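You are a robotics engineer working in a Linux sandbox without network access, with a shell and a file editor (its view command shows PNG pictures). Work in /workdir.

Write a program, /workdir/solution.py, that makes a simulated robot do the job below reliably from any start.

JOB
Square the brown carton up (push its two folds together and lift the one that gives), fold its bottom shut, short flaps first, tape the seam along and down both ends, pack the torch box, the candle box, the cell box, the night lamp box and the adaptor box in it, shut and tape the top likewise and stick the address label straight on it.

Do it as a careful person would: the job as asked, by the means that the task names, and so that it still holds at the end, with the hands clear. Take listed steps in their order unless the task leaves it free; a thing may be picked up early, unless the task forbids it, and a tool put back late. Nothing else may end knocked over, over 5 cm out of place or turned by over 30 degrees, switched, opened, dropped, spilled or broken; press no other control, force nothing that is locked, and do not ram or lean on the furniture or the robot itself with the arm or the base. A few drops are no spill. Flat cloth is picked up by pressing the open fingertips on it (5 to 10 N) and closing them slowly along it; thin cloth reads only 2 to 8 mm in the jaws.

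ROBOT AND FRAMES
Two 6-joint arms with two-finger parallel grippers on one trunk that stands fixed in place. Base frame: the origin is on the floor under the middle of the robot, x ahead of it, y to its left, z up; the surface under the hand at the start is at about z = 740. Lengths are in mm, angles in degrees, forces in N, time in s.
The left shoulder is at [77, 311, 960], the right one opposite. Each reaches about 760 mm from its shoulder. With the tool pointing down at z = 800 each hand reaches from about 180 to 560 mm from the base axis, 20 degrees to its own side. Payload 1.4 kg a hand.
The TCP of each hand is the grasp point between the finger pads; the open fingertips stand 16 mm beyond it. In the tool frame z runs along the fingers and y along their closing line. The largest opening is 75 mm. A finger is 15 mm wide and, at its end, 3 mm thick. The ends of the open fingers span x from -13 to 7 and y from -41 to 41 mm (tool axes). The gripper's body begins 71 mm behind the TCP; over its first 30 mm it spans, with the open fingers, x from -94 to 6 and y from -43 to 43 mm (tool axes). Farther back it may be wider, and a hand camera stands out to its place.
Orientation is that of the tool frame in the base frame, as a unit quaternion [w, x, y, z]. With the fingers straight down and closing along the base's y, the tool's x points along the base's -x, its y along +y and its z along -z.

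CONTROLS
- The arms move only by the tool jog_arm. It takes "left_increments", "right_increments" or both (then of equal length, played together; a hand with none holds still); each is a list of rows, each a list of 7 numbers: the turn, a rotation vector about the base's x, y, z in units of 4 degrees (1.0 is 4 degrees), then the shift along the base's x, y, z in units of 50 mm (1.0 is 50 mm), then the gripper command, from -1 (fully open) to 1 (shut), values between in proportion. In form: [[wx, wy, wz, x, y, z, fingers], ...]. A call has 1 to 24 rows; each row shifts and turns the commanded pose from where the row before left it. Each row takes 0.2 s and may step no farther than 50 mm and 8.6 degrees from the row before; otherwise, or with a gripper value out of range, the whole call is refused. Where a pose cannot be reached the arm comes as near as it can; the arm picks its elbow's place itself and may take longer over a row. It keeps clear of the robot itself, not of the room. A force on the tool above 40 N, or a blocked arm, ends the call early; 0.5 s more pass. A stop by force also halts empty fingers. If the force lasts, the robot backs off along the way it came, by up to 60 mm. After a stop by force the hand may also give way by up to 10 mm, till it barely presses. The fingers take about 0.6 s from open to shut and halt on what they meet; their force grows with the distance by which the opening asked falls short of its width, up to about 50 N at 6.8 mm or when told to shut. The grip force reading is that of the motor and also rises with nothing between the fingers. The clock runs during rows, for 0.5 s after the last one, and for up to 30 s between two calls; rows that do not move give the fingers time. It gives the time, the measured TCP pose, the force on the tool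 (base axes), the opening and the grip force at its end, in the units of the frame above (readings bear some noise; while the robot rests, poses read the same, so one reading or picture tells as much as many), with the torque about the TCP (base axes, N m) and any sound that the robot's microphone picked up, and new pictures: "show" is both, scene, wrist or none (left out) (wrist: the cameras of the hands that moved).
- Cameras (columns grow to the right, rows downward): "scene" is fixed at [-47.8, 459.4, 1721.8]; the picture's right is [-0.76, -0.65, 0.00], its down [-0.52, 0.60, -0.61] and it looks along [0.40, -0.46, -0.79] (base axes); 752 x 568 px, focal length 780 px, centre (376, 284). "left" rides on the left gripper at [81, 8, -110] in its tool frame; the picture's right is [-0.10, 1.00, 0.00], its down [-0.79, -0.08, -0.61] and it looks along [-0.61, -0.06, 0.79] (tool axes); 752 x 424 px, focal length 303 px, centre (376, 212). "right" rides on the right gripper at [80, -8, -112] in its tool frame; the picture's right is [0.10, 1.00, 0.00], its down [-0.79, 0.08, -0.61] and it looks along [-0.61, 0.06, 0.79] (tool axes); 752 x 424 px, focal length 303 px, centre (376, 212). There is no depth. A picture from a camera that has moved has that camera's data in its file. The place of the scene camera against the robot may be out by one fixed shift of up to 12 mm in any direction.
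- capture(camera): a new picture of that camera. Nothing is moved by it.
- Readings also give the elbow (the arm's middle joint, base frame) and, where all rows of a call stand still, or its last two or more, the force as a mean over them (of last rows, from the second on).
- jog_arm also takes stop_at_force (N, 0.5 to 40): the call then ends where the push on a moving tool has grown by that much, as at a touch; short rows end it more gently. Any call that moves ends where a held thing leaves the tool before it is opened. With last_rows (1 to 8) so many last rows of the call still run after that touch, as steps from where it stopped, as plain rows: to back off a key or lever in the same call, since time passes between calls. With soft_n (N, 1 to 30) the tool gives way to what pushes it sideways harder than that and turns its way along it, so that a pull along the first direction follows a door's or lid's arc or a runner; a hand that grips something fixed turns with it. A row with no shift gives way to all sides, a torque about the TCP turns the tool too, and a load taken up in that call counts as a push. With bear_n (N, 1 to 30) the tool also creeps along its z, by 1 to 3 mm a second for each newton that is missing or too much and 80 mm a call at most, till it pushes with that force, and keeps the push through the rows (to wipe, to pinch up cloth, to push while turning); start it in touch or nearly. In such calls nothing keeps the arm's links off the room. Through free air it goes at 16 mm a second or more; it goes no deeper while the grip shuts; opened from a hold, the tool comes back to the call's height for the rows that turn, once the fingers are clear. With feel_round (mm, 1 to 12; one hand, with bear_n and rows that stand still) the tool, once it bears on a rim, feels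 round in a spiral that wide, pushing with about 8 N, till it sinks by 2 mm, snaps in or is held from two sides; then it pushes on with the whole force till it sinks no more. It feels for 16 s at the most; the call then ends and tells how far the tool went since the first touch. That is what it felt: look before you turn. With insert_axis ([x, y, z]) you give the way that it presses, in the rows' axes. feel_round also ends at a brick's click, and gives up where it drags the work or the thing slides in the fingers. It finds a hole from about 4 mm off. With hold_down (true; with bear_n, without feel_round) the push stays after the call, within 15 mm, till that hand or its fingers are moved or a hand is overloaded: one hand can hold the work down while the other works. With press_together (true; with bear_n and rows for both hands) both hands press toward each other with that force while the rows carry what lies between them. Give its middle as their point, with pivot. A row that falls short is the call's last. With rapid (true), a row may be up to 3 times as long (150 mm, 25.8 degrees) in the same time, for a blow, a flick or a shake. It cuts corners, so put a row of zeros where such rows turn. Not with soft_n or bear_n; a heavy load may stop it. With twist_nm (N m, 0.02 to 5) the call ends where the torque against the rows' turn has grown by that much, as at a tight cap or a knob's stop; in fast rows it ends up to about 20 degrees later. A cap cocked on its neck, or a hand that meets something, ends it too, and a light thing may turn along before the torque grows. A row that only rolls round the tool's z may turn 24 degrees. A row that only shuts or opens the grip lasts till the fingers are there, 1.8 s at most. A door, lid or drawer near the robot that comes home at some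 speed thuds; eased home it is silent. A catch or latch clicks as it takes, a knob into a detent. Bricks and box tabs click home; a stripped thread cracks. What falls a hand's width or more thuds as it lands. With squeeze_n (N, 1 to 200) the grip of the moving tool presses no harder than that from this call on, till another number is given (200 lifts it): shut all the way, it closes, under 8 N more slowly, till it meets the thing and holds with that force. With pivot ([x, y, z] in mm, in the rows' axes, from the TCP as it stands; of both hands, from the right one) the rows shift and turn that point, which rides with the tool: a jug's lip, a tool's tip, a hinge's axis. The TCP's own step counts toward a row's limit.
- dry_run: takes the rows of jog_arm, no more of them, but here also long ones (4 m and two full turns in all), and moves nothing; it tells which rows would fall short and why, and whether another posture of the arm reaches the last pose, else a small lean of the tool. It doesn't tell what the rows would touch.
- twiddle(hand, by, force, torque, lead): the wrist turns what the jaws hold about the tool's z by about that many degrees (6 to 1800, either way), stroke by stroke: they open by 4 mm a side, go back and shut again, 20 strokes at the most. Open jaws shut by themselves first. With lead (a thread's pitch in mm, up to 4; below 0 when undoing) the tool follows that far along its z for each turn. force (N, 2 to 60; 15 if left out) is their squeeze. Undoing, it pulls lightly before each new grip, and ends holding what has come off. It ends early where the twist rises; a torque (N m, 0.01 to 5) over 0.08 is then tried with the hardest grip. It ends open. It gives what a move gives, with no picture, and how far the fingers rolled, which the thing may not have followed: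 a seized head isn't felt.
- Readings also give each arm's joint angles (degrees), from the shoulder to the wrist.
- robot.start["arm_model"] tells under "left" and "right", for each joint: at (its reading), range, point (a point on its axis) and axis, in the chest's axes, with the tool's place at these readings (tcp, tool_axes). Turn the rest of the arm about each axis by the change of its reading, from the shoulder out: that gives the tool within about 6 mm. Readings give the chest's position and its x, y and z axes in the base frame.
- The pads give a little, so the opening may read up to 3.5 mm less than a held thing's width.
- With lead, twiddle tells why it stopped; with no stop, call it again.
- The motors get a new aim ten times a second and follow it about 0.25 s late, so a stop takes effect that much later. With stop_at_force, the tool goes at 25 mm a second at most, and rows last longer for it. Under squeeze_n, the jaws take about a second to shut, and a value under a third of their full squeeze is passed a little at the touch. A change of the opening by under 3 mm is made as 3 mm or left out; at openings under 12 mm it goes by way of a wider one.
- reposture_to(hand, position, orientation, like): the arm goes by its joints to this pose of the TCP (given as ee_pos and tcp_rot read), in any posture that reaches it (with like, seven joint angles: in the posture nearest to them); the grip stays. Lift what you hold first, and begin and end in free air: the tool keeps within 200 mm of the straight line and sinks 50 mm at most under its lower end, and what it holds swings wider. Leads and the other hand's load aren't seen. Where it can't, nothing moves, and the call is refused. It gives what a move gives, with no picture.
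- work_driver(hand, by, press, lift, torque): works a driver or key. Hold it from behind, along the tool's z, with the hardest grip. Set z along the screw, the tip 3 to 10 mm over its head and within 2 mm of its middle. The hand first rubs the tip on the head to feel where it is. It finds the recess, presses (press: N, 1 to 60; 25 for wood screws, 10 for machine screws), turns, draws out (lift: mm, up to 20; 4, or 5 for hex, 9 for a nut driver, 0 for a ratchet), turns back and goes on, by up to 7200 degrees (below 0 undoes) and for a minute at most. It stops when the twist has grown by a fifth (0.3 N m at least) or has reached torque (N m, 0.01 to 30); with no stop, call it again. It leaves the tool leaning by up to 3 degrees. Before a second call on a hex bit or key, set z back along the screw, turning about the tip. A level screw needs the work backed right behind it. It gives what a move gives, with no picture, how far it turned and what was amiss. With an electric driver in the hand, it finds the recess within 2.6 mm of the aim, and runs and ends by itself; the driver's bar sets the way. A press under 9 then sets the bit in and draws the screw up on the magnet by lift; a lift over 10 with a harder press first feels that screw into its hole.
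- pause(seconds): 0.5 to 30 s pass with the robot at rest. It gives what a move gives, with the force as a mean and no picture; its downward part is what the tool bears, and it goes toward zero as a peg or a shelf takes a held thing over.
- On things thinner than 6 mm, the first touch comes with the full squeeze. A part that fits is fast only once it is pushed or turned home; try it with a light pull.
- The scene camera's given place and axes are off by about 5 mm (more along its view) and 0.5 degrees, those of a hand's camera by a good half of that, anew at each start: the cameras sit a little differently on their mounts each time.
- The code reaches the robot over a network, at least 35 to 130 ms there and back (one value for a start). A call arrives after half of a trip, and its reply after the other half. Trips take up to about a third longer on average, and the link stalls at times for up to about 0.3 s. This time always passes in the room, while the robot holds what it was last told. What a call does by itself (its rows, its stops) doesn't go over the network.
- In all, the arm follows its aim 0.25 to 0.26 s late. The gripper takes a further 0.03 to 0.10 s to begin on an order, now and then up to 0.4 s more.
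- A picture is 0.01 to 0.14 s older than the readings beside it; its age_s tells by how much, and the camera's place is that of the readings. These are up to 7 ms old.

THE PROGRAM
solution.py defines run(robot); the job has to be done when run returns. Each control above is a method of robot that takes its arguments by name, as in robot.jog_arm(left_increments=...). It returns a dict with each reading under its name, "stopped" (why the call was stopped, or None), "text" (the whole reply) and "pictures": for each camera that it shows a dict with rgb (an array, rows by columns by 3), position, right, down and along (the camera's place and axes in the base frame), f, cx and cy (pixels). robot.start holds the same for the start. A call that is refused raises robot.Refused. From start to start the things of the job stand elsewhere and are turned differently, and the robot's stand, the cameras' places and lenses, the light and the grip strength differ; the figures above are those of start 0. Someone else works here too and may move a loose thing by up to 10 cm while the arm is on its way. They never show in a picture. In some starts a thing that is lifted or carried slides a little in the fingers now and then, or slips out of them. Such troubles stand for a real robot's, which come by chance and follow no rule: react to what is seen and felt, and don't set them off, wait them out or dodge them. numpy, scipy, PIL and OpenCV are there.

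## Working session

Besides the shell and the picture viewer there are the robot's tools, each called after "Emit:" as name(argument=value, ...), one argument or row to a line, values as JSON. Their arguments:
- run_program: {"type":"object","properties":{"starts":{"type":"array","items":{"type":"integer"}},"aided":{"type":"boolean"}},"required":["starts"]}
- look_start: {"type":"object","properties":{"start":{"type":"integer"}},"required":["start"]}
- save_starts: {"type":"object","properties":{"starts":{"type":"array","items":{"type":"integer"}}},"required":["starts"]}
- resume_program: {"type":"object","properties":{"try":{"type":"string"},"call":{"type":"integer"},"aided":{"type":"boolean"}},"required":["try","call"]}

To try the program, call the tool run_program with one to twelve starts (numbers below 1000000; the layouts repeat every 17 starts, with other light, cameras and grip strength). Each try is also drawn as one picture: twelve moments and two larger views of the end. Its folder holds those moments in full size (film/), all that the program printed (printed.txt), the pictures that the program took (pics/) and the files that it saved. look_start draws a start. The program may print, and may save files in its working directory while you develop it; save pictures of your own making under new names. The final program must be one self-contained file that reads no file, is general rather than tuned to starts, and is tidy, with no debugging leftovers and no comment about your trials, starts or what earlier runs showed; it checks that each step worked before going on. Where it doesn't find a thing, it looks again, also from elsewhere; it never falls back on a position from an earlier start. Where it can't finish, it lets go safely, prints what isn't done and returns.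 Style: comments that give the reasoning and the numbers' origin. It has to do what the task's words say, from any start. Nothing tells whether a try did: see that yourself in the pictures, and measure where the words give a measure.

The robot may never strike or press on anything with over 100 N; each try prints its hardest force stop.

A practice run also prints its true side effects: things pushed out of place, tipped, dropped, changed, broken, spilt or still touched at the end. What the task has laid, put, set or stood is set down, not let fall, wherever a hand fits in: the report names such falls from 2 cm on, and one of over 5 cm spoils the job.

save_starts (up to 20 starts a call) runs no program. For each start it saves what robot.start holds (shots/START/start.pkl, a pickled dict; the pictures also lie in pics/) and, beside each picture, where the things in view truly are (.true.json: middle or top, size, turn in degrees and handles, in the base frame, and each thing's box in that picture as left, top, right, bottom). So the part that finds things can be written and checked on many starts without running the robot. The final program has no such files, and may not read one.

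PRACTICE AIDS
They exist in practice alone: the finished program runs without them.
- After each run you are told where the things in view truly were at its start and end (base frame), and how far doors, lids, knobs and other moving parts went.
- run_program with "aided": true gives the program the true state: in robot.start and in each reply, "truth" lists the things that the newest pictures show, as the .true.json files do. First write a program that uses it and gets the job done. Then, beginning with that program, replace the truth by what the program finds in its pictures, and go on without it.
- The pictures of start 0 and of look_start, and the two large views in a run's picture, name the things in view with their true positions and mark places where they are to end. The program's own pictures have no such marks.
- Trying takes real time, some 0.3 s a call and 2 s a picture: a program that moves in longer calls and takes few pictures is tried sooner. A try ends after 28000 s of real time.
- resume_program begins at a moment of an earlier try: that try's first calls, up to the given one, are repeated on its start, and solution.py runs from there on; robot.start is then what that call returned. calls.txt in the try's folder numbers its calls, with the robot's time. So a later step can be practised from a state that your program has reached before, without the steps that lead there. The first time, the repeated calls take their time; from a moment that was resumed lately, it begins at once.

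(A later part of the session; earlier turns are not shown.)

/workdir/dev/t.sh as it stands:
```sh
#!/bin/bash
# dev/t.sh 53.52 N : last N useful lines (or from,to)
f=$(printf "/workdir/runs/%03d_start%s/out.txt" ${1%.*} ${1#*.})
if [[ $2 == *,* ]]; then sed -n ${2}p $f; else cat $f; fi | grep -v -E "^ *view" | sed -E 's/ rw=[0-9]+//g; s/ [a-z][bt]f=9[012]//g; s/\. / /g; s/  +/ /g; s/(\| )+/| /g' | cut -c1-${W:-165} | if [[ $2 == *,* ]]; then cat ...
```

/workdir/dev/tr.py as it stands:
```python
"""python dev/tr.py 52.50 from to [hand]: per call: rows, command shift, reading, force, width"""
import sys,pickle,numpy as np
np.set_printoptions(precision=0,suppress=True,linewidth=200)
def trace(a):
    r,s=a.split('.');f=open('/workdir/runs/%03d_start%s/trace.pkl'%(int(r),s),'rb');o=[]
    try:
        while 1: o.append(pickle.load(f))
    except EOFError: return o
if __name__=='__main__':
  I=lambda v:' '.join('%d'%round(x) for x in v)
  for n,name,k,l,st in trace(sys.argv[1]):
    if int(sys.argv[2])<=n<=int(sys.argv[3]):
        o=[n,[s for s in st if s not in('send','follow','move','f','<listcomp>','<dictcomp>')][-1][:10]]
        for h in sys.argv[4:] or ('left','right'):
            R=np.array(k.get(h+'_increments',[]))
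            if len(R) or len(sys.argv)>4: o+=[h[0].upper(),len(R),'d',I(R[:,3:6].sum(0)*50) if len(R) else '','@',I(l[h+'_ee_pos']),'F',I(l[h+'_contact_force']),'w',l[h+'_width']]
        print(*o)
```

```bash
cd /workdir; cat src/f_vision.py; grep -n -i -A14 "def label_at\|def feeder" src/d_things.py
```

```text
# ---------------------------------------------------------------------------------------------
# Seeing. A thing is first found roughly by its colour; then its outline is laid on the edges in
# the pictures. The same fit measures the errors of the joints' readings and the cameras' mounts.
# ---------------------------------------------------------------------------------------------


def above(value, level, width):
    return 0.5 + 0.5 * np.tanh((value - level) / width)


# How likely a pixel has a colour, from log(red / green), log(green / blue) and log(brightness),
# each less that of the grey table, which takes out the light's and the camera's cast.
COLOURS = {
    "brown": lambda u, v, w: above(u, 0.17, 0.06) * above(v, 0.25, 0.1) * above(-u, -0.6, 0.1),
    "orange": lambda u, v, w: above(u, 0.5, 0.15) * above(v, 0.3, 0.2),
    "yellow": lambda u, v, w: above(v - 2 * np.abs(u - 0.04), 0.3, 0.08),
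    "red": lambda u, v, w: above(u - v, 0.45, 0.2),
    "green": lambda u, v, w: above(-u, 0.12, 0.1) * above(v, 0.15, 0.1),
    "blue": lambda u, v, w: above(-u - v, 0.35, 0.2) * above(-v, 0.05, 0.08),
    "white": lambda u, v, w: above(w, 0.35, 0.25) * above(-u - v, -0.45, 0.12),
    "grey": lambda u, v, w: above(-np.abs(u + v), -0.15, 0.05) * above(-np.abs(w), -0.45, 0.15),
    "black": lambda u, v, w: above(-w, 0.6, 0.35),
}
# How far a camera's mount may be out (shift, turn), and for a hand's camera also the base of its
# arm (shift, turn) and the readings of the six joints; after the robot's description.
MOUNT, BASE, JOINTS = slice(0, 6), slice(6, 12), slice(12, 18)
HAND_ERRORS = np.repeat([2.0, 0.3, 8.0, 0.6, 2.0, 2.5], 3)
CAMERA_ERRORS = {"left": HAND_ERRORS, "right": HAND_ERRORS, "scene": np.repeat([8, 0.5, 0, 0, 0, 0], 3)}
JITTER = np.repeat([0.8, 0.2], 3)       # what the play in the joints adds from picture to picture


def sample(image, pixels):
    flat = pixels.reshape(-1, pixels.shape[-2], 2).astype(np.float32)
    return cv2.remap(image, flat, None, cv2.INTER_LINEAR).reshape(pixels.shape[:-1] + image.shape[2:])


def shades_of(rgb):
    """What COLOURS goes by. The 10 grey levels keep the grain in dark places from counting."""
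    return np.log(rgb + 10) @ np.float32([[1, 0, 1 / 3], [-1, 1, 1 / 3], [0, -1, 1 / 3]])


def depth_along(eye, rays, blocks):
    """How far each ray (of length 1) runs before it meets one of the blocks."""
    depth = np.full(rays.shape[:-1], np.inf)
    for pose, half in blocks:
        start, way = place(inverse(pose), eye), rays @ pose[:3, :3] + 1e-12
        a, b = (-half - start) / way, (half - start) / way
        enter, leave = np.minimum(a, b).max(-1), np.maximum(a, b).min(-1)
        depth = np.where((enter < leave) & (enter > 0), np.minimum(depth, enter), depth)
    return depth


class Camera:
    def __init__(self, name):
        self.name = name
        self.errors = np.zeros(18)      # as in CAMERA_ERRORS
        self.grey = None                # the table's colour to this camera
        self.mount = None               # its pose on its hand


class View:
    """A picture, and how the arms stood when it was taken."""

    def __init__(self, camera, picture, arms):
        self.camera, self.focal, self.centre = camera, picture["f"], vec(picture["cx"], picture["cy"]) - 0.5
        self.mount = shift(picture["position"])
        self.mount[:3, :3] = np.transpose([picture[axis] for axis in ("right", "down", "along")])
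        if camera.name in arms:
            self.mount = inverse(arms[camera.name].reading) @ self.mount
        self.arms = {hand: (arm.q - arm.offset, arm.width, arm) for hand, arm in arms.items()}
        self.rgb = cv2.GaussianBlur(np.float32(picture["rgb"]), (0, 0), 0.8)
        self.aim()

    def pose_with(self, errors):
        name = self.camera.name
        pose = self.mount @ twist(errors[MOUNT])
        if name in HANDS:
            pose = Linkage(name, errors[BASE]).tool_pose(self.arms[name][0] + errors[JOINTS]) @ pose
        return pose

    def aim(self):
        """Work out where the camera was, and which pixels the arms leave free."""
        self.pose = self.pose_with(self.camera.errors)
        self.free = np.ones(self.rgb.shape[:2], np.float32)
        balls = [move_balls(inverse(self.pose), fill(BODY[:1], 40) + (0, 0, 0, 12))]
        for hand, (q, width, arm) in self.arms.items():
            if hand == self.camera.name:
                balls.append(move_balls(inverse(self.mount), hand_balls(width)[:-7] + (0, 0, 0, 3)))
            else:
                balls.append(move_balls(inverse(self.pose), arm.balls(q + arm.offset, width) + (0, 0, 0, 18)))
        for x, y, z, radius in np.vstack(balls):
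            if z > radius:
                middle = np.int32(self.centre + vec(x, y) * self.focal / z)
                cv2.circle(self.free, middle.tolist(), int(self.focal * radius / z), 0, -1)

    def project(self, points, pose=None):
        local = place_all(inverse(self.pose if pose is None else pose), points)
        return self.centre + self.focal * local[..., :2] / np.maximum(local[..., 2:], 1)

    def table_shades(self):
        """The shades of the pixels that are neither coloured nor the robot's, on the table."""
        pixels = self.project(vec(*np.meshgrid(np.arange(330, 620, 8), np.arange(-480, 300, 8)), TABLE))
        shades = shades_of(sample(self.rgb, pixels))[sample(self.free, pixels) > 0.99]
        return shades[np.abs(shades[:, 0] + shades[:, 1]) < 0.35]

    def colour(self, name, rgb):
        return COLOURS[name](*np.moveaxis(shades_of(rgb) - np.float32(self.camera.grey), -1, 0))

    def map_of(self, colour):
        """At half size: where the colour shows, and where anything but the robot does."""
        free = self.free[::2, ::2]
        return cv2.blur(np.dstack([self.colour(colour, self.rgb[::2, ::2]) * free, free]), (3, 3))


def find(thing, views, reach, turn, allowed=lambda poses: 1):
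    """The thing, moved over the table to where its colours show on it but not round it."""
    looks, middle, marks = thing.but(skin=thing.marks or thing.skin).looks(), origin(thing.pose), []
    for colour in dict(looks):
        blocks = [b for c, b in looks if c == colour]
        inside = fill(blocks, min(50, max(b[1].max() for b in blocks) / 3))[:, :3] - middle
        centre, size, angle = cv2.minAreaRect(np.float32(corners(blocks) - middle)[:, :2].copy())
        frame = cv2.boxPoints((centre, np.add(size, 24), angle))
        ring = np.linspace(frame, np.roll(frame, 1, 0), 8, endpoint=False).reshape(-1, 2)
        beside = np.argmax(inside[:, 2] - 3 * norm(ring[:, None] - inside[:, :2]), 1)
        ring = vec(*ring.T, inside[beside, 2])      # as high as the thing is next to it
        inside = np.random.default_rng(0).permutation(inside)[:80]
        weights = np.r_[np.ones(len(inside)) / len(inside), -0.8 * np.ones(len(ring)) / len(ring)]
        maps = [view.map_of(colour) for view in views]
        marks.append((np.vstack([inside, ring]), weights, maps))

    def moves(rows):
        return shift(middle) @ shift(rows[..., 0], rows[..., 1], 0) @ rz(rows[..., 2])

    def merit(rows):
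        total = 0
        for points, weights, maps in marks:
            points = place_all(moves(rows), points)
            sums = sum(sample(m, view.project(points) / 2) for m, view in zip(maps, views))
            total = total + sums[..., 0] / (sums[..., 1] + 1) @ weights    # a mean over who sees it
        return total * allowed(moves(rows) @ shift(-middle) @ thing.pose)

    most = np.r_[np.broadcast_to(reach, 2), turn]
    row, _ = search(merit, -most, most, int(300 + most[0] * most[1] / 50), 6)
    close = np.minimum(most, (40, 40, 90))
    row, _ = search(merit, row - close, row + close, 300, 9)
    return thing.but(pose=moves(row) @ shift(-middle) @ thing.pose)


def find_flaps(carton, views):
    """The carton with its upper flaps turned to cover most brown and least else. Its outline
    would fit just as well with a flap taken for shut that truly stands up."""
    gains = [np.minimum(view.map_of("brown"), (0.4, 1)) @ (2.5, -0.5) for view in views]

    def merit(guess):
        total = -2 * np.abs(guess.flaps - carton.flaps).sum()     # a few pixels prove nothing
        for view, gain in zip(views, gains):
            covered = np.zeros(gain.shape, np.uint8)
            for panel in np.int32(np.round(view.project(corners(guess.blocks())) / 2)).reshape(-1, 8, 2):
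                cv2.fillConvexPoly(covered, cv2.convexHull(panel), 1)
            total += gain[covered > 0].sum()
        return total

    best = carton
    for side in (LEFT, RIGHT, FAR, NEAR):
        best = max([best] + [best.folded([side], angle) for angle in range(-40, 91, 10)], key=merit)
    return best


class Outline:
    """Points on the outline of a thing in one view, and the edges that cross near each."""

    def __init__(self, thing, view, others, reach):
        self.view, eye, looks = view, origin(view.pose), thing.looks()
        rows = []       # (frame's number, point, tangent, outward) in that frame
        for number, (colour, (pose, half)) in enumerate(looks):
            seen_from = place(inverse(pose), eye)
            for along, a, b, i, j in [(k, (k + 1) % 3, (k + 2) % 3, i, j)
                                      for k in range(3) for i in (-1, 1) for j in (-1, 1)]:
                # An edge is on the outline where just one of its two faces is turned to the camera.
                if colour and half[along] > 5 and (i * seen_from[a] > half[a]) != (j * seen_from[b] > half[b]):
                    tangent, outward = np.eye(3)[along], i * np.eye(3)[a] + j * np.eye(3)[b]
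                    for t in np.linspace(3 - half[along], half[along] - 3, int(2 + half[along] ** 0.6)):
                        rows.append(np.r_[number, outward * half + t * tangent, tangent, outward])
        for middle, radius in thing.rims:
            if place(inverse(thing.pose), eye)[2] > middle[2] + 20:
                for turned in rz(np.linspace(0, 360, int(6 + radius / 2), endpoint=False)):
                    rows.append(np.r_[-1, middle + radius * turned[:3, 0], turned[:3, 1], turned[:3, 0]])
        rows = np.reshape(rows, (-1, 10))
        self.numbers, self.local = rows[:, 0].astype(int), rows[:, 1:4]
        frames, points = self.frames(thing)[self.numbers], self.points(self.frames(thing))
        across = unit(np.cross(points - eye, rotate(frames, rows[:, 4:7])))
        across *= np.sign((across * rotate(frames, rows[:, 7:])).sum(-1))[:, None]

        def behind(step, blocks):
            return depth_along(eye, unit(points + step * across - eye), blocks) - norm(points - eye)

        # An edge in front of the thing itself counts if it stands well off it, and off the outline.
        close, wide = (behind(step, [b for _, b in looks]) for step in (0.7, 7))
        outer = np.isinf(close) & (self.numbers >= 0)
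        inner = (close > 12) & (wide > 12) & np.isfinite(wide) | (self.numbers < 0)
        pixels = view.project(points)
        tangents = unit(view.project(points + rotate(frames, rows[:, 4:7])) - pixels)
        normals = tangents[:, ::-1] * (1, -1)
        normals *= np.sign(((view.project(points + across) - pixels) * normals).sum(-1))[:, None]
        keep = (outer & np.isinf(wide) | inner & ~outer) & (behind(1, others) > -3)
        keep &= sample(view.free, pixels[:, None] + normals[:, None] * [[-4], [4]]).min(-1) > 0.99
        self.numbers, self.local, self.pixels, self.normals = (
            a[keep] for a in (self.numbers, self.local, pixels, normals))
        if keep.any():
            self.scan(tangents[keep], outer[keep], np.array([c for c, _ in looks])[self.numbers],
                      int(3 + reach * view.focal / norm(points - eye).mean()), min(0.4, 2 / reach))

    def scan(self, tangents, outer, colours, reach, stray):
        """Across each point: where the picture changes most (`at`, in pixels) and how clearly.

        An edge where the thing's colour does not end counts by `stray` only."""
        steps = np.arange(-reach - 3, reach + 4)
        line = self.pixels[:, None] + self.normals[:, None] * steps[:, None]
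        rgb = sum(sample(self.view.rgb, line + t * tangents[:, None]) for t in (-2, 0, 2)) / 3
        shades = shades_of(rgb)
        change = norm(rgb[:, 2:] - rgb[:, :-2])
        before, here, after = change[:, 1:-3], change[:, 2:-2], change[:, 3:-1]
        self.at = steps[3:-3] + 0.5 * (after - before) / np.maximum(2 * here - before - after, 1e-6)
        # Brightness counts for less than colour, since shadows change it too.
        contrast = norm((shades[:, 4:-2] - shades[:, 2:-4]) * (1, 1, 0.4))
        free = sample(self.view.free, line) > 0.99
        self.clear = (here >= before) * (here > after) * free[:, :-6] * free[:, 6:] / (1 + 0.01 / (contrast**2 + 1e-9))
        for colour in set(colours[outer]):
            has = self.view.colour(colour, rgb)
            right = outer & (colours == colour)
            self.clear[right] *= (stray + 1.2 * has[:, :-6] * (1 - has[:, 6:]))[right]
            if colour == "black":   # its yellow print shows better than its edges, but lies within them
                beyond = np.maximum.accumulate(self.view.colour("yellow", rgb)[:, ::-1], 1)[:, ::-1]
                self.clear[right] *= 1 - beyond[right, 6:]

    @staticmethod
    def frames(thing):
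        return np.array([pose for _, (pose, _) in thing.looks()] + [thing.pose])

    def points(self, frames):
        return place(frames[self.numbers], self.local)

    def offsets(self, frames, pose):
        """By how many pixels the points move outward, with the thing and the camera placed so."""
        return ((self.view.project(self.points(frames), pose) - self.pixels) * self.normals).sum(-1)

    def match(self, offsets, blur):
        """The edge that each point is drawn to, and how surely (0 to 1) there is one."""
        pull = self.clear * np.exp(-0.5 * np.minimum(((self.at - offsets[:, None]) / blur) ** 2, 50))
        total = pull.sum(-1) + 1e-9
        return (pull * self.at).sum(-1) / total, total / (total + 0.15)


def fit_once(things, freedoms, views, others, reach, calibrate):
    """Move the things' outlines onto the edges within `reach` mm of them.

    The unknowns, each in units of how far it may be out, are the things' freedoms, a jitter for
    each view and, to calibrate, the cameras' errors. The outlines are linear in them."""
    cameras = list(dict.fromkeys(v.camera for v in views)) if calibrate else []
    ends = np.cumsum([0] + [len(f) for f in freedoms] + [6] * len(views) + [18] * len(cameras))
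    columns = {id(key): slice(a, b) for key, a, b in zip(things + views + cameras, ends, ends[1:])}
    tiny, outlines, expected = 0.01, [], np.zeros(ends[-1])
    for camera in cameras:
        expected[columns[id(camera)]] = -camera.errors / np.maximum(CAMERA_ERRORS[camera.name], 1e-9)
    for thing, freedom in zip(things, freedoms):
        frames = Outline.frames(thing)
        nudged = [Outline.frames(thing.varied(by)) if by.any() else frames for by in tiny * np.diag(freedom)]
        hiding = list(others) + [b for t in things if t is not thing for b in t.blocks()]
        for view in views:
            line = Outline(thing, view, hiding, reach)
            if len(line.pixels) < 5:
                continue
            line.thing, line.slopes = thing, np.zeros((ends[-1], len(line.pixels)))
            line.slopes[columns[id(thing)]] = [line.offsets(f, view.pose) / tiny for f in nudged]
            line.slopes[columns[id(view)]] = [line.offsets(frames, view.pose @ twist(by)) / tiny
                                              for by in tiny * np.diag(JITTER)]
            if calibrate:
                line.slopes[columns[id(view.camera)]] = [
                    line.offsets(frames, view.pose_with(view.camera.errors + by)) / tiny
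                    for by in tiny * np.diag(CAMERA_ERRORS[view.camera.name])]
            outlines.append(line)
    unknowns = np.zeros(ends[-1])
    for share in np.linspace(1, 0, 14):
        normal, right = np.eye(ends[-1]), expected.copy()
        for line in outlines:
            widest = line.at.shape[1] / 4
            blur = max(1.0, widest / 5) ** (1 - share) * widest ** share
            edge, sure = line.match(unknowns @ line.slopes, blur)
            normal += (line.slopes * sure) @ line.slopes.T / (1 + blur) ** 2
            right += (line.slopes * sure) @ edge / (1 + blur) ** 2
        unknowns = np.linalg.solve(normal, right)
    for camera in cameras:
        camera.errors = camera.errors + unknowns[columns[id(camera)]] * CAMERA_ERRORS[camera.name]
    for view in views if calibrate else ():
        view.aim()
    for view in views: view.jitter = unknowns[columns[id(view)]] * JITTER  # DEBUG
    fit_once.lines = [(l, unknowns @ l.slopes) for l in outlines]  # DEBUG
    doubts, fitted = np.sqrt(np.diag(inverse(normal))), []
    for thing, freedom in zip(things, freedoms):
        hits = [line.match(unknowns @ line.slopes, 1.2)[1] > 0.4 for line in outlines if line.thing is thing]
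        fitted.append(thing.varied(unknowns[columns[id(thing)]] * freedom))
        fitted[-1].proof = np.concatenate(hits + [[False] * 5]).mean()  # the share of it that showed
        fitted[-1].doubt = doubts[columns[id(thing)]] * freedom
    return fitted


def fit(things, freedoms, views, others=(), reaches=(14, 4), calibrate=False):
    for reach in reaches:
        things = fit_once(things, freedoms, views, others, reach, calibrate)
    return things


112:def label_at(pose):
113-    sheet = block((0, 0, 0), LABEL)
114-    return Thing(pose, [sheet], [("white", sheet)])
115-
116-
117:def feeder_at(pose):
118-    """The label feeder. Its origin is the middle of the label, which sticks out toward -x."""
119-    label, body = block((0, 0, 0), LABEL), block((32, 0, -38), (109, 113, 74))
120-    return Thing(pose, [label, body], [("white", label), ("black", body)])
121-
122-
123-def board_at(pose):
124-    """The leaflet that leans at the back of the table."""
125-    sheet = ry(BOARD_LEAN), vec(2, 420, 297) / 2
126-    return Thing(pose, [sheet], [("white", sheet)])
127-
128-
129-def table_at(pose):
130-    """The table's top. Its parts are the spaces to keep out of: the strip at its back where spares
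131-    are kept, the wall behind it, and what stands on the benches to its left and right."""
```

```bash
cd /workdir; sed -n 1,20p dev/pic.py; ls runs/062_start69/pics | tail -22; grep -n -A22 "^== 15" runs/062_start69/out.txt | cut -c1-150
```

```text
"""python dev/pic.py cols scale [@l,t,r,b] RUN:n,n,n ...  -> /tmp/m.png  (RUN like 41.12)"""
import sys,cv2,numpy as np,pickle,glob,os
exec(open('/workdir/dev/data.py').read().split('def rgb')[0])
cols,k=int(sys.argv[1]),float(sys.argv[2]);ims=[];crop=None
if os.path.exists('/tmp/m.png'): os.remove('/tmp/m.png')
for a in sys.argv[3:]:
    if a[0]=='@': crop=[int(v) for v in a[1:].split(',')] if a[1:] else None;continue
    r,ns=a.split(':');S=shots('%03d_start%s'%(int(r.split('.')[0]),r.split('.')[1]))
    for n in ns.split(','):
        s=min(S,key=lambda s:abs(s['n']-int(n)));im=cv2.imread(s['file'])
        if crop: im=im[crop[1]:crop[3],crop[0]:crop[2]]
        im=np.uint8(255*(cv2.resize(im,None,fx=k,fy=k,interpolation=cv2.INTER_AREA if k<1 else cv2.INTER_CUBIC)/255.)**.8);cv2.putText(im,'%s #%d'%(r,s['n']),(3,14),0,.5,(0,255,255));ims.append(im)
h,w=(max(i.shape[j] for i in ims) for j in (0,1));ims=[np.pad(i,((0,h-i.shape[0]),(0,w-i.shape[1]),(0,0))) for i in ims]
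while len(ims)%cols: ims.append(ims[0]*0)
cv2.imwrite('/tmp/m.png',np.vstack([np.hstack(ims[i:i+cols]) for i in range(0,len(ims),cols)]))
899_right.json
899_right.png
900_scene.json
900_scene.png
903_right.json
903_right.png
904_scene.json
904_scene.png
921_left.json
921_left.png
922_right.json
922_right.png
937_left.json
937_left.png
938_scene.json
938_scene.png
940_left.json
940_left.png
941_scene.json
941_scene.png
943_scene.json
943_scene.png
468:== 15 laying the label on call 862 t=1363 cpu=205
469-  view left 1.00 [-181.5  232.3  310.1] [ 20.  -0.  98.  60. 104. -15.]
470-  view right 1.00 [-202.4 -220.9  313.1] [ 16.   7. 104.  54.  33.  25.]
471-   see #867 carton 0.93 [438.  69. 792.] -25.4 c 92.7 [90. 88. 90. 90.] err [-1.  1. -2.] | [408, -3, 792] yaw 155.0 tilt 90 bbf=90 btf=90 fbf=90 
472-  view right 1.00 [-148.1 -150.5  230.6] [  3.  25.  86.  52.  98. -16.]
473-   see #870 feeder 0.83 [ 503. -182.  815.] -15.5 err [-2. -5.  0.] -0.7 tilt 0
474-  plan take the label [10.2 29.6  0.7] risk 0.20
475-   see #874 feeder 0.82 [ 500. -180.  815.] -12.7 err [-5. -3.  0.] 2.2 tilt 0
476-  width 0.3
477-  plan press the label on [ 0.5 14.3 89.7] risk 0.01
478-   #892 [408, -3, 792] yaw 155.0 tilt 90 bbf=90 btf=90 fbf=90 ftf=90 lbf=90 ltf=90 lw=87 rbf=90 rtf=91 rw=87
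479-== 16 pressing the label down call 893 t=1405 cpu=207
480-  plan press the label on [  0.9   7.  -95.8] risk 0.09
481-  view left 0.50 [-125.9  140.9  212. ] [ 44.   1. 111.  58.  89. -65.]
482-   see #908 label 0.94 [434.  73. 847.] -25.5 err [-2. -1.  2.] -0.7 tilt 0
483-  view left 0.96 [-222.8  185.8  350.5] [ 54. -14. 118.  44. 143. -42.]
484-   see #911 carton 0.92 [439.  68. 791.] -25.6 c 91.8 [90. 88. 90. 90.] err [-0. -0. -1.] | [407, -3, 792] yaw 155.0 tilt 90 bbf=90 btf=90 fbf=90 
485-  label at [-7.3  2.5 55.6] 0.0
486-== end call 911 t=1434 cpu=209
487-   #913 [407, -3, 792] yaw 155.0 tilt 90 bbf=90 btf=90 fbf=90 ftf=90 lbf=90 ltf=90 lw=87 rbf=90 rtf=91 rw=87
488-END all done
```

```bash
cd /workdir; python dev/pic.py 3 0.6 62.69:873,890,891 62.68:862,879,882 62.77:774,790,793 2>&1 | tail -3
```

```text
(no output)
```

View /tmp/m.png

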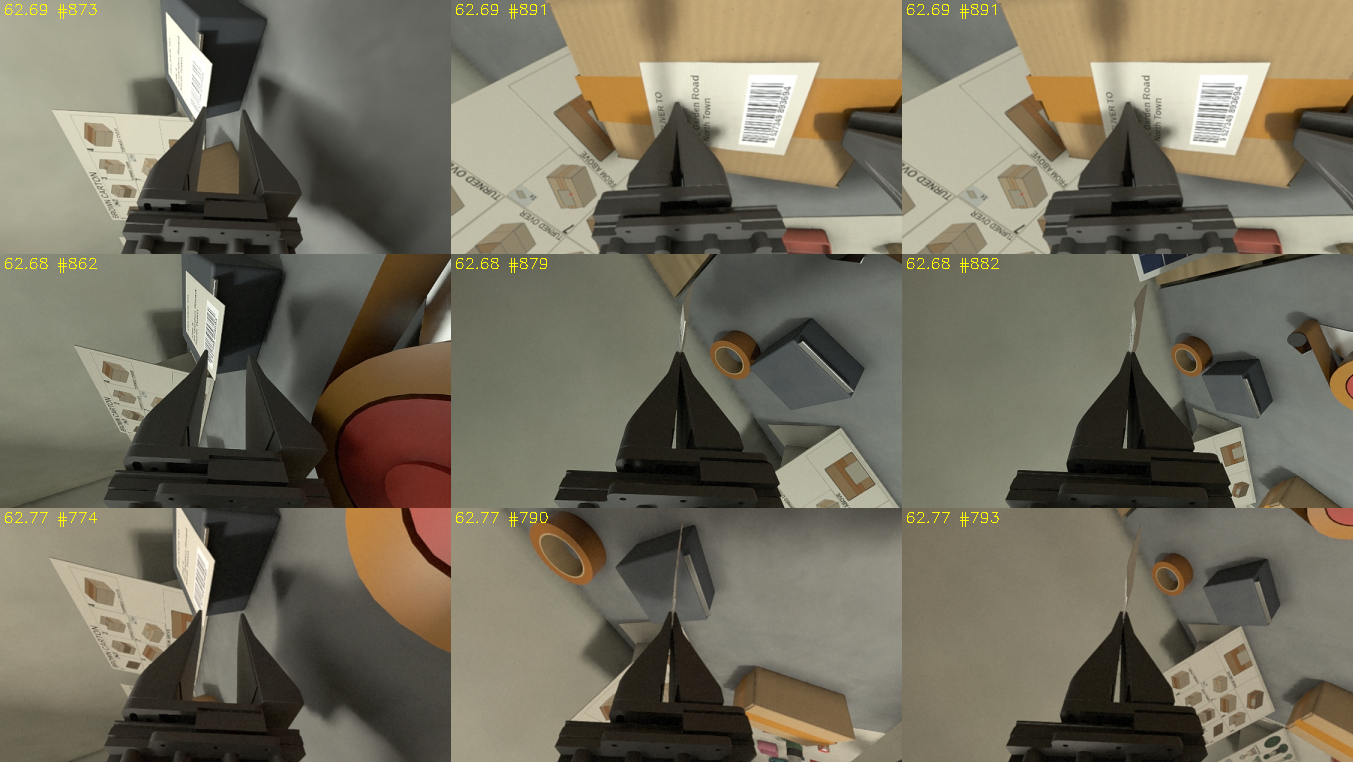

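```bash
cd /workdir; cat src/e_plan.py
```

```text
# ---------------------------------------------------------------------------------------------
# Planning. A step fixes where the fingertips go; how the hand leans and rolls there is searched
# for. Every near miss adds to a risk, which reaches 1 where something would touch.
# ---------------------------------------------------------------------------------------------

MOST_RISK = 4.0
STRETCHED = 34.0        # with its elbow bent by less, the arm strays from its command
DOWNWARD = vec(0, 0, -1)
FINGER_COUNT = 2 * len(FINGER)
HAND_COUNT = FINGER_COUNT + len(PALM)
UPPER_ARM = slice(HAND_COUNT, HAND_COUNT + len(ARM[0][1]))
ARM_COUNT = HAND_COUNT + sum(len(balls) for _, balls in ARM)


def nearness(gap, scale):
    return np.exp(np.minimum(-np.asarray(gap, float) / scale, 200))


def sparse(balls):
    """Fewer balls for the fingers, enough to keep two arms apart."""
    return np.concatenate([balls[..., :FINGER_COUNT:3, :], balls[..., FINGER_COUNT:, :]], -2)


def near(blocks, balls):
    """Those of the blocks that any of the balls may come close to."""
    low, high = (f(balls[..., :3].reshape(-1, 3), 0) for f in (np.min, np.max))
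    return [(pose, half) for pose, half in blocks
            if pose.ndim > 2 or norm(origin(pose) - np.clip(origin(pose), low, high)) < norm(half) + 70]


def least(risk, low, high, samples=300, rounds=7):
    """The least risk that is found between the bounds, and its row of numbers."""
    row, merit = search(lambda rows: -np.log(risk(rows) + 1e-6), low, high, samples, rounds)
    return np.exp(-merit), row


def choose(risk, low, high, what, samples=300, rounds=7):
    """The least risky row of numbers between the bounds. A poor one is searched for again."""
    found = []
    for effort in (1, 2, 3):
        found.append(least(risk, low, high, samples * effort, rounds * effort))
        value, row = min(found, key=lambda pair: pair[0])
        if value < 0.5 * effort:
            break
    if value > 0.4 or what not in ("move the arm", "look"): log("  plan", what, row, "risk %.2f" % value)  # DEBUG
    if value > 0.4: explain(risk, row)  # DEBUG
    if value > MOST_RISK:
        raise Trouble("no room to " + what)
    return row


def touching(attitude, point, way, opening=0):
    """The pose of this attitude in which the fingertips, coming along `way`, touch the point;
    and where they do, in the tool frame."""
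    attitude = shift(-origin(attitude)) @ attitude
    balls = hand_balls(opening)[[0, 2, 5, len(FINGER), len(FINGER) + 2, len(FINGER) + 5]]
    ahead = rotate(inverse(attitude), way)
    share = np.exp(ahead @ balls[:, :3].T + balls[:, 3])
    mean = share / share.sum(-1, keepdims=True) @ balls
    spot = mean[..., :3] + mean[..., 3:] * ahead
    return shift(point) @ attitude @ shift(-spot), spot


def raised(height):
    return shift(0, 0, height)


def between(start, end, share):
    """The pose that lies this share of the way from one pose to another."""
    turn = twist(np.r_[0, 0, 0, share * rotation_vector(end @ inverse(start))])
    return shift(origin(start) + share * (origin(end) - origin(start))) @ turn @ shift(-origin(start)) @ start


class Planner(Motion):
    """Motion that keeps clear of the things on the table."""

    def __init__(self, robot):
        super().__init__(robot)
        self.things = {}
        self.picked_from = self.gun_home = self.work_pose = None

    def blocks(self, *without):
        return [b for name, thing in self.things.items() if name not in without for b in thing.blocks()]

    def carried(self):
        return [(arm.pose @ pose, half) for arm in self.arm.values() if arm.held for pose, half in arm.held.blocks()]

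    def balls(self, hand):
        arm = self.arm[hand]
        return arm.balls(arm.q, arm.width, arm.load)

    def arm_risk(self, balls, blocks, touched=()):
        """The risk for one arm among blocks. Only the fingers may meet those that are `touched`."""
        gap, body = gaps(balls, near(blocks, balls)), gaps(balls[..., FINGER_COUNT:, :], BODY)
        body[..., UPPER_ARM.start - FINGER_COUNT:UPPER_ARM.stop - FINGER_COUNT] = 100
        gap[..., FINGER_COUNT:] = np.minimum(gap[..., FINGER_COUNT:], body)
        rest = balls[..., FINGER_COUNT:ARM_COUNT, :]
        rest = np.minimum(gaps(rest, touched), rest[..., 2] - rest[..., 3] - TABLE)
        gap[..., FINGER_COUNT:ARM_COUNT] = np.minimum(gap[..., FINGER_COUNT:ARM_COUNT], rest)
        # The scales grow with the error in where each part truly is.
        parts = np.split(gap, [FINGER_COUNT, HAND_COUNT, ARM_COUNT], -1)
        return sum(nearness(p.min(-1), scale) for p, scale in zip(parts, (2, 4, 7, 5)) if p.size)

    def refusal(self, joints, opening, pushes={}, alone=False):
        """The risk that the robot won't go there. It judges the commands, not the true poses."""
        total, balls = 0, []
        for hand, arm in self.arm.items():
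            if hand in joints:
                q = joints[hand] + arm.lead(joints[hand], pushes.get(hand, NO_PUSH))
                balls.append(sparse(np.delete(arm.ideal.balls(q, opening[hand]), UPPER_ARM, -2)))
                total = total + nearness(gaps(balls[-1], BODY).min(-1) - 8, 3) + nearness(arm.ideal.spare(q), 2)
            elif not alone:
                balls.append(sparse(arm.ideal.balls(arm.ideal.joints(arm.command)[0], arm.opening)))
        return total if alone else total + nearness(gap_between(*balls), 4)

    def risk(self, tools, opening, blocks, touched=(), load={}, alone=False, margin=0, pushes={}):
        """The risk with the hands at these poses. A hand that isn't named stays, unless `alone`."""
        opening = opening if isinstance(opening, dict) else dict.fromkeys(tools, opening)
        total, joints, balls = 0, {}, {}
        for hand, tool in tools.items():
            joints[hand], spare = self.arm[hand].joints(tool)
            balls[hand] = self.arm[hand].balls(joints[hand], opening[hand], load.get(hand)) + (0, 0, 0, margin)
            total = total + nearness(spare - 3, 3) + self.arm_risk(balls[hand], blocks, touched)
            total = total + 0.25 * above(-joints[hand][..., 2], -STRETCHED, 5)
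        if not alone:
            pair = [sparse(balls[h] if h in balls else self.balls(h)) for h in HANDS]
            total = total + nearness(gap_between(*pair), 5)
        return total + self.refusal(joints, opening, pushes, alone)

    def way_to(self, hand, end):
        """Joint angles that lead to `end`: on a straight line, or bulging round what is between."""
        arm, blocks, other = self.arm[hand], self.blocks(), sparse(self.balls(OTHER[hand]))
        start, opening, load = arm.q, max(arm.width, arm.opening), arm.load
        ends = arm.balls(np.array([start, end]), opening, load)
        count = int(np.clip(norm(ends[1] - ends[0]).max() / 25, 9, 24))
        share = (1 - cos(np.linspace(0, 180, count + 1)))[:, None] / 2

        def way(bulge):
            hump = np.sqrt(sin(180 * share))
            return start + (end - start) * share + hump * (bulge[..., None, :6] + bulge[..., None, 6:] * (2 * share - 1))

        def room(balls):
            return np.minimum(gaps(balls, near(blocks, balls)), balls[..., 2] - balls[..., 3] - TABLE)

        def risk(bulge):
            q = way(bulge)[..., 1:-1, :]
            balls = arm.balls(q, opening, load)
            # A fast arm strays by 2 cm. Near an end, where it is slow, it only has to gain room.
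            wanted = np.min([np.minimum(room(at) - 6 + 0.2 * norm(balls - at), 24) for at in ends], 0)
            risks = (nearness((room(balls) - wanted).min(-1), 2.5) + self.arm_risk(balls, [])
                     + nearness(gap_between(sparse(balls), other) - min(apart - 10, 25), 4)
                     + self.refusal({hand: q}, {hand: opening}))
            return 0.5 * risks.max(-1) + 0.1 * ((bulge / most) ** 2).sum(-1)

        apart, most = gap_between(sparse(ends), other).min(), np.tile(vec(35, 45, 45, 60, 45, 60), 2)
        if risk(0 * most) < 0.15:
            return way(0 * most)[1:]
        # Cubes make the search try small bulges most.
        row = choose(lambda rows: risk(rows**3 * most), -np.ones(12), np.ones(12), "move the arm", 150, 5)
        return way(row**3 * most)[1:]

    def travel(self, hand, goal, speed=240.0, opening=None):
        """Go to a pose through free air. Fingers that are near something only shut at the end."""
        arm = self.arm[hand]
        opening = arm.opening if opening is None else opening
        if opening > arm.opening or gaps(self.balls(hand)[:FINGER_COUNT], self.blocks()).min() > 30:
            arm.opening = opening
        for _ in range(3):
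            self.relax(hand)
            done = self.follow({hand: self.way_to(hand, arm.joints(goal)[0])}, speed=speed, learn=0.7)
            if done or norm(origin(arm.pose) - origin(goal)) < 20:
                if arm.opening != opening:
                    self.fingers(hand, opening)
                return
        raise Trouble("the arm was stopped on its way")

    def take(self, hand, name, weight=NO_PUSH):
        """From now on the thing rides with the hand; `arm.held` has its pose in the tool frame."""
        arm, thing = self.arm[hand], self.things.pop(name)
        self.picked_from = thing.pose
        arm.holds, arm.held, arm.weight = name, thing.but(pose=inverse(arm.pose) @ thing.pose), weight

    def release(self, hand, opening=FULL_OPENING):
        arm = self.arm[hand]
        self.things[arm.holds] = arm.held.but(pose=grounded(arm.held, levelled(arm.pose @ arm.held.pose)))
        arm.holds, arm.held, arm.weight = None, None, NO_PUSH
        self.fingers(hand, opening)

    def press(self, hand, touch, force, speed=60.0):
        """Bear down with the fingertips; `touch` is what `touching` gives."""
        self.move({hand: touch[0]}, {hand: (vec(0, 0, -force), touch[1])}, speed)
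```

```bash
cd /workdir; for s in 78; do echo "--- $s"; n=$(grep -n "^== 5" runs/062_start$s/out.txt | head -1 | cut -d: -f1); dev/t.sh 62.$s $n,$((n+40)); done
```

```text
--- 78
== 5 turning the carton over call 328 t=498 cpu=52
 see #333 carton 0.95 [426 -43 863.] -37.6 c 87.8 [90 89 90 89.] err [ 1 -0 -3.] | [374, -108, 866] yaw -37.0 tilt 90 lw=87
 plan turn the carton over [-63.1 40.5 15.3 0.1 -40.3 42.7 48.8 0 ] risk 0.30
 see #339 carton 0.95 [427 -43 864.] -37.8 c 87.8 [90 89 90 88.] err [ 1 0 -3.] | [374, -108, 866] yaw -37.0 tilt 90 lw=87
 see #352 carton 0.91 [ 513 -107 852.] 50.8 c 88.1 [90 90 90 90.] err [ 1 1 -1.] | [463, -173, 853] yaw 52.0 tilt 87 lw=87
 plan stand the carton [422.1 69.7 -19.2] risk 0.63
 why | |
 plan reach the candle box [ -7 5.5 -0.1 0.7 264.8 -87.9 -72.2] risk 0.44
 why risk150:-88 | |
 by left 0
 see #356 candle box 0.90 [378 138 755.] -16.5 err [-2 -1 0.] 0.0 tilt 0
 width 46.1
 >> 363 heard: thud
 plan carry the carton [-19 39.9 0.3 14 4.5] risk 0.02
 by right 0
 see #369 carton 0.98 [ 516 -106 851.] -120.0 c 92.4 [0 1 2 1.] err [ 4 2 -2.] | [463, -173, 853] yaw 52.0 tilt 87 lw=87
 see #382 carton 0.97 [424 75 791.] -20.3 c 92.8 [-1 -1 2 2.] err [-1 1 -1.] | [399, -5, 792] yaw 160.0 tilt 90 lw=87
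 plan stand the carton [421.8 70.3 -19.8] risk 0.48
 why | |
== 6 packing the torch box call 382 t=590 cpu=65
 see #386 torch box 0.88 [503 260 759.] -22.3 err [-2 1 0.] 0.1 tilt 0
 plan pack the torch box [ 32.8 37.9 9.5 -0.3 -7.8 -18.8 2.7 -16.2 -1.6] risk 0.54
 why | |
 see #389 torch box 0.85 [505 259 759.] -22.4 err [-1 -0 0.] 0.0 tilt 0
 width 37.4
 held torch box [-0.6 -0.5 0.8] [-0.2 1 -0.1] 2.0
 see #397 torch box 0.81 [458 63 962.] -19.7 err [1 1 2.] 0.8 tilt 1
 see #397 torch box 0.83 [457 64 962.] -19.9 err [1 1 2.] 0.5 tilt 1
 see #400 carton 0.97 [426 74 791.] -20.7 c 92.9 [-0 0 2 2.] err [ 1 0 -1.] | [399, -5, 792] yaw 160.0 tilt 90 lw=87
 plan pack the torch box [ 11 2 -4.6 -24.3 7.1 -16.7 3.4] risk 0.34
 #408 [402, -6, 792] yaw 160.0 tilt 90 lw=87
 slot ('tor', array([ 38., -38., -25.]), 3)
== 7 packing the candle box call 408 t=626 cpu=70
```

```bash
cd /workdir; cat src/j_pack.py; python dev/tr.py 62.78 355 366 left; sed -n 355,366p runs/062_start78/calls.txt 2>/dev/null | cut -c1-200
```

```text
# ---------------------------------------------------------------------------------------------
# Packing. The boxes go in two lanes toward the far end, which leaves the near flap room to be
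# creased. A slot is a box's place along and across the carton and the height of what it lies on.
# ---------------------------------------------------------------------------------------------

SLOTS = dict(zip(BOXES, ((38, -35, 0), (37, 32, 0), (-4, 31, 30), (55, -31, 38), (70, 31, 30))))
FLOOR = 8.5 - DEPTH / 2 - 1.5   # two layers of flaps, from the carton's middle
RELEASE = 8.0                   # there is room for the fingers to open by this much
GENTLY = 12.0                   # newtons; enough for a box, and too little to dent it


def box_grip(box, along, lean, tilt=0, askew=0):
    """The hand on a box, in the box's frame. The fingertips go 20 mm down its sides at most."""
    height = box.size[2]
    level = np.maximum(height - 20, 7 + span(box) / 2 * np.abs(sin(tilt)))
    return shift(along, 0, level - height / 2) @ rz(askew) @ rx(tilt) @ ry(-lean) @ DOWN @ raised(-TIP)


def span(box):
    """How wide the hand opens for a box."""
    return min(box.size[1] + 22, FULL_OPENING)


def faced(box, hand, turn=0):
    """The same box, described with its x turned by 0 or 90 degrees and pointing away from the arm."""
    pose = box.pose @ rz(turn)
    turn += 180 * (pose[:2, 0] @ (origin(pose) - ARM_BASE[hand])[:2] < 0)
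    return box.reframed(rz(turn))


def at_and_over(tool):
    """The pose of a grip, and the one from which it is approached."""
    return tool, raised(25) @ tool @ raised(-25)


def pick_box(bot, hand, name, grip):
    arm = bot.arm[hand]
    bot.hover(hand, name, lambda box: at_and_over(box.pose @ grip)[1], span(bot.things[name]))
    box = bot.things[name]
    tool = box.pose @ grip
    bot.settle({hand: tool})
    width = bot.fingers(hand, 0, GENTLY, rows=7)
    log("  width", width)  # DEBUG
    if abs(width - box.size[1]) > 6:
        raise Trouble("the %s was missed" % name)
    box.pose = tool @ shift(0, origin(inverse(tool) @ arm.pose)[1], 0) @ inverse(grip)
    bot.take(hand, name)
    bot.move({hand: at_and_over(tool)[1]}, learn=0.7)


def put_box(bot, hand, pose, opening):
    tool = pose @ inverse(bot.arm[hand].held.pose)
    bot.settle({hand: raised(12) @ tool}, 2.5)
    bot.move({hand: raised(-3) @ tool}, speed=30)
    if origin(bot.arm[hand].pose - tool)[2] > 18:       # the lowest box is 24 mm high
        raise Trouble("the %s does not go down" % bot.arm[hand].holds)
    bot.release(hand, opening)


def plan_box_move(bot, name, room, lean):
    """The hand, the turn of the box's axes, the grip and the spot for `move_box`."""
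    others, lying = bot.blocks(name), bot.things[name]

    def spots(rows):
        return shift(rows[..., 4], rows[..., 5], TABLE + lying.size[2] / 2) @ rz(rows[..., 6])

    def risk(hand, turn, rows):
        box = faced(lying, hand, turn)
        grip, spot = box_grip(box, *rows.T[:4]), spots(rows) @ rz(turn)
        balls = move_balls(spot, fill(box.parts, 30))
        total = nearness(gaps(balls, others).min(-1), 10) + nearness(bot.table_margin(balls[..., :3]), 8)
        total = total + nearness(gap_between(balls, room), 8) + 0.2 * nearness(rows[:, 5], 150)
        total = total + 0.1 * (((rows[:, :4] / (30, 100, 10, 10)) ** 2).sum(-1) + abs(turn) / 45)
        total = total + nearness(span(box) - box.size[1] - 8, 4)    # a finger may land on a box this wide
        for tool in at_and_over(box.pose @ grip) + at_and_over(spot @ grip):
            total = total + 0.7 * bot.risk({hand: tool}, span(box), others, alone=True)
        for tool in at_and_over(spots(rows) @ box_grip(box, 0, lean)):
            total = total + 0.5 * (bot.risk({"left": tool}, span(lying), others, alone=True, margin=6)
                                   + nearness(gap_between(move_balls(tool, PALM), room), 10))
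        return total

    tilt = lying.size[2] / 2    # degrees; tilted further, the upper finger would miss the box
    bounds = (-10, 0, -tilt, -12, 230, -150, -100), (10, 60, tilt, 12, 680, 480, 60)
    options = [(hand, turn) for hand in HANDS for turn in (0, 90, -90)
               if faced(lying, hand, turn).size[1] < FULL_OPENING - 6]
    hand, turn = min(options, key=lambda option: least(partial(risk, *option), *bounds, 400, 6)[0])
    row = choose(partial(risk, hand, turn), *bounds, "reach the " + name, 600, 12)
    log("  by", hand, turn)  # DEBUG
    return hand, turn, box_grip(faced(lying, hand, turn), *row[:4]), spots(row) @ rz(turn)


def move_box(bot, name, room, lean=40):
    """Move a box away from the balls of `room`, to where the left hand can take it with this lean."""
    hand, turn, grip, spot = bot.get_at(name, partial(plan_box_move, bot, name, room, lean))
    box = bot.things[name] = faced(bot.things[name], hand, turn)
    bot.rest(OTHER[hand])
    pick_box(bot, hand, name, grip)
    bot.travel(hand, at_and_over(spot @ grip)[1], 180)
    put_box(bot, hand, spot, span(box))
    bot.move({hand: at_and_over(spot @ grip)[1]}, speed=150)
    bot.things[name] = box.but(pose=spot).reframed(rz(-turn))
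    bot.rest("right")


def way_in(carton, box, row, share):
    """The box on its way into its slot (share 0) from above the flaps (1). The row gives its tilt
    toward the middle, then how far ahead and how pitched it is at three points of the way."""
    along, across, level = SLOTS[box.name]
    weights = [np.interp(share, (0, 0.25, 0.5, 1), point) for point in np.eye(4)[1:]]
    middle = vec(along + row[..., 1:4] @ weights, across * (1 - share),
                 FLOOR + level + box.size[2] / 2 + (200 - level) * share)
    return levelled(carton.pose) @ shift(middle) @ rx(row[..., 0] * np.sign(across)) @ ry(-row[..., 4:] @ weights)


def way_in_risk(bot, box, grip, rows):
    """From palm to camera the hand is nearly as long as the carton. Brushing a wall does no harm,
    but nothing may come down on the rim."""
    carton, opening = bot.things["carton"], box.size[1] + RELEASE
    rim = [(pose @ raised(half[2]), half * (1, 1, 0)) for pose, half in (carton.panel(side, UPPER) for side in range(4))]
    total, steps = 0.03 * ((rows / (8, 40, 40, 40, 25, 25, 25)) ** 2).sum(-1), []
    for share in np.linspace(0, 1, 13):
        at = way_in(carton, box, rows, share)
        balls = np.concatenate([move_balls(at @ grip, sparse(hand_balls(opening))),
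                                move_balls(at, vec(*corners(box.parts).T, 0))], -2)
        steps.append(nearness(gaps(balls, rim).min(-1) - 4, 6) + 0.5 * nearness(gaps(balls, carton.blocks()[1::3]).min(-1), 3)
                     + 0.5 * nearness(gaps(balls, carton.blocks()[::3]).min(-1), 3))
        if share in (0, 0.5, 1):
            total = total + bot.risk({"left": at @ grip}, opening, bot.blocks("carton", box.name))
    return total + np.max(steps, 0) + np.mean(steps, 0)


def pack_box(name, bot, attempt):
    back_to_work(bot, attempt)
    bot.rest("right")
    left, low, high = bot.arm["left"], (0, -20, -30, -40, -20, -25, -25), (12, 20, 30, 40, 20, 25, 25)

    def packing(rows):
        return 0.15 * (rows[:, 0] / 30) ** 2 + way_in_risk(bot, box, box_grip(box, *rows.T[:2]), rows[:, 2:])

    def picking_too(rows):
        return packing(rows) + sum(bot.risk({"left": tool}, span(box), bot.blocks(name))
                                   for tool in at_and_over(box.pose @ box_grip(box, *rows.T[:2])))

    box = bot.things[name] = faced(bot.look(name, ["left"]), "left")
    bounds = (-20, -15) + low, (12 + box.size[0] / 6, 42) + high
    value, row = least(packing, *bounds)
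    if least(picking_too, *bounds)[0] > value + 0.5:
        move_box(bot, name, fill(bot.things["carton"].blocks(), 110), row[1])
        box = bot.things[name]
    pick_box(bot, "left", name, box_grip(box, *choose(picking_too, *bounds, "pack the " + name)[:2]))
    held = left.held

    def tools(row, *shares):
        return [way_in(bot.things["carton"], box, row, share) @ inverse(held.pose) for share in shares]

    bot.travel("left", tools(np.zeros(7), 1)[0], 180)
    bot.check_hold("left", CAMERA_ERRORS, 10)
    if not bot.glance("carton", CAMERA_ERRORS, carton_freedom(1, 3, 0)):
        bot.look("carton", ["right"], carton_freedom(1, 10, 0))
        bot.rest("right")
    row = choose(partial(way_in_risk, bot, box, inverse(held.pose)), low, high, "pack the " + name)
    bot.move({"left": tools(row, 1)}, learn=0.8)
    try:
        bot.move({"left": tools(row, 0.85, 0.7)}, learn=0.6)
        bot.move({"left": tools(row, 0.5, 0.25)})
        put_box(bot, "left", way_in(bot.things["carton"], box, row, 0), box.size[1] + RELEASE)
    except Trouble:
        if left.width > 8:
            raise
        bot.release("left", box.size[1] + RELEASE)      # it has slipped out, into the carton
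    finally:    # on any other way out, the hand would catch on the carton
        bot.relax("left")
        way_out = [tool for tool in tools(row, 0.25, 0.5, 0.75) if origin(tool - left.pose)[2] > 0]
        bot.move({"left": way_out + tools(row, 1)}, speed=100)
    del bot.things[name]
    peek(bot, "left"); log("  slot", *[(n[:3], place(inverse(bot.robot.G @ bot.things["carton"].pose), t["centre"]).round(), t["tilt"]) for n, t in bot.robot.T.items() if n == name])  # DEBUG


357 settle L 4 d 0 0 -52 @ 368 132 764 F 0 0 2 w 68.4
358 fingers L 7 d 0 0 0 @ 367 133 763 F -1 1 2 w 46.1
359 pick_box L 4 d 2 -4 58 @ 364 134 810 F -1 1 -3 w 46.1
360 travel L 15 d -110 -219 -9 @ 258 -90 811 F 0 0 0 w 46.1
361 settle L 3 d 1 -1 -36 @ 260 -92 776 F 0 0 0 w 46.1
362 put_box L 3 d -1 0 -15 @ 259 -92 765 F 2 -2 5 w 46.1
363 fingers L 3 d 0 0 0 @ 259 -92 763 F 0 -1 1 w 68.0
364 move_box L 5 d 2 -3 65 @ 258 -91 815 F 2 -3 -1 w 68.0
365 travel L 17 d 77 443 266 @ 337 348 1093 F 1 0 1 w 68.0
366 travel L 0 d  @ 337 348 1091 F 0 -1 0 w 68.0
355 544.4 s capture
356 544.4 s capture
357 545.8 s jog_arm
358 549.2 s jog_arm
359 550.6 s jog_arm
360 554.6 s jog_arm
361 555.8 s jog_arm
362 556.9 s jog_arm
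363 558.3 s jog_arm
364 559.8 s jog_arm
365 564.8 s jog_arm
366 571.5 s jog_arm
```

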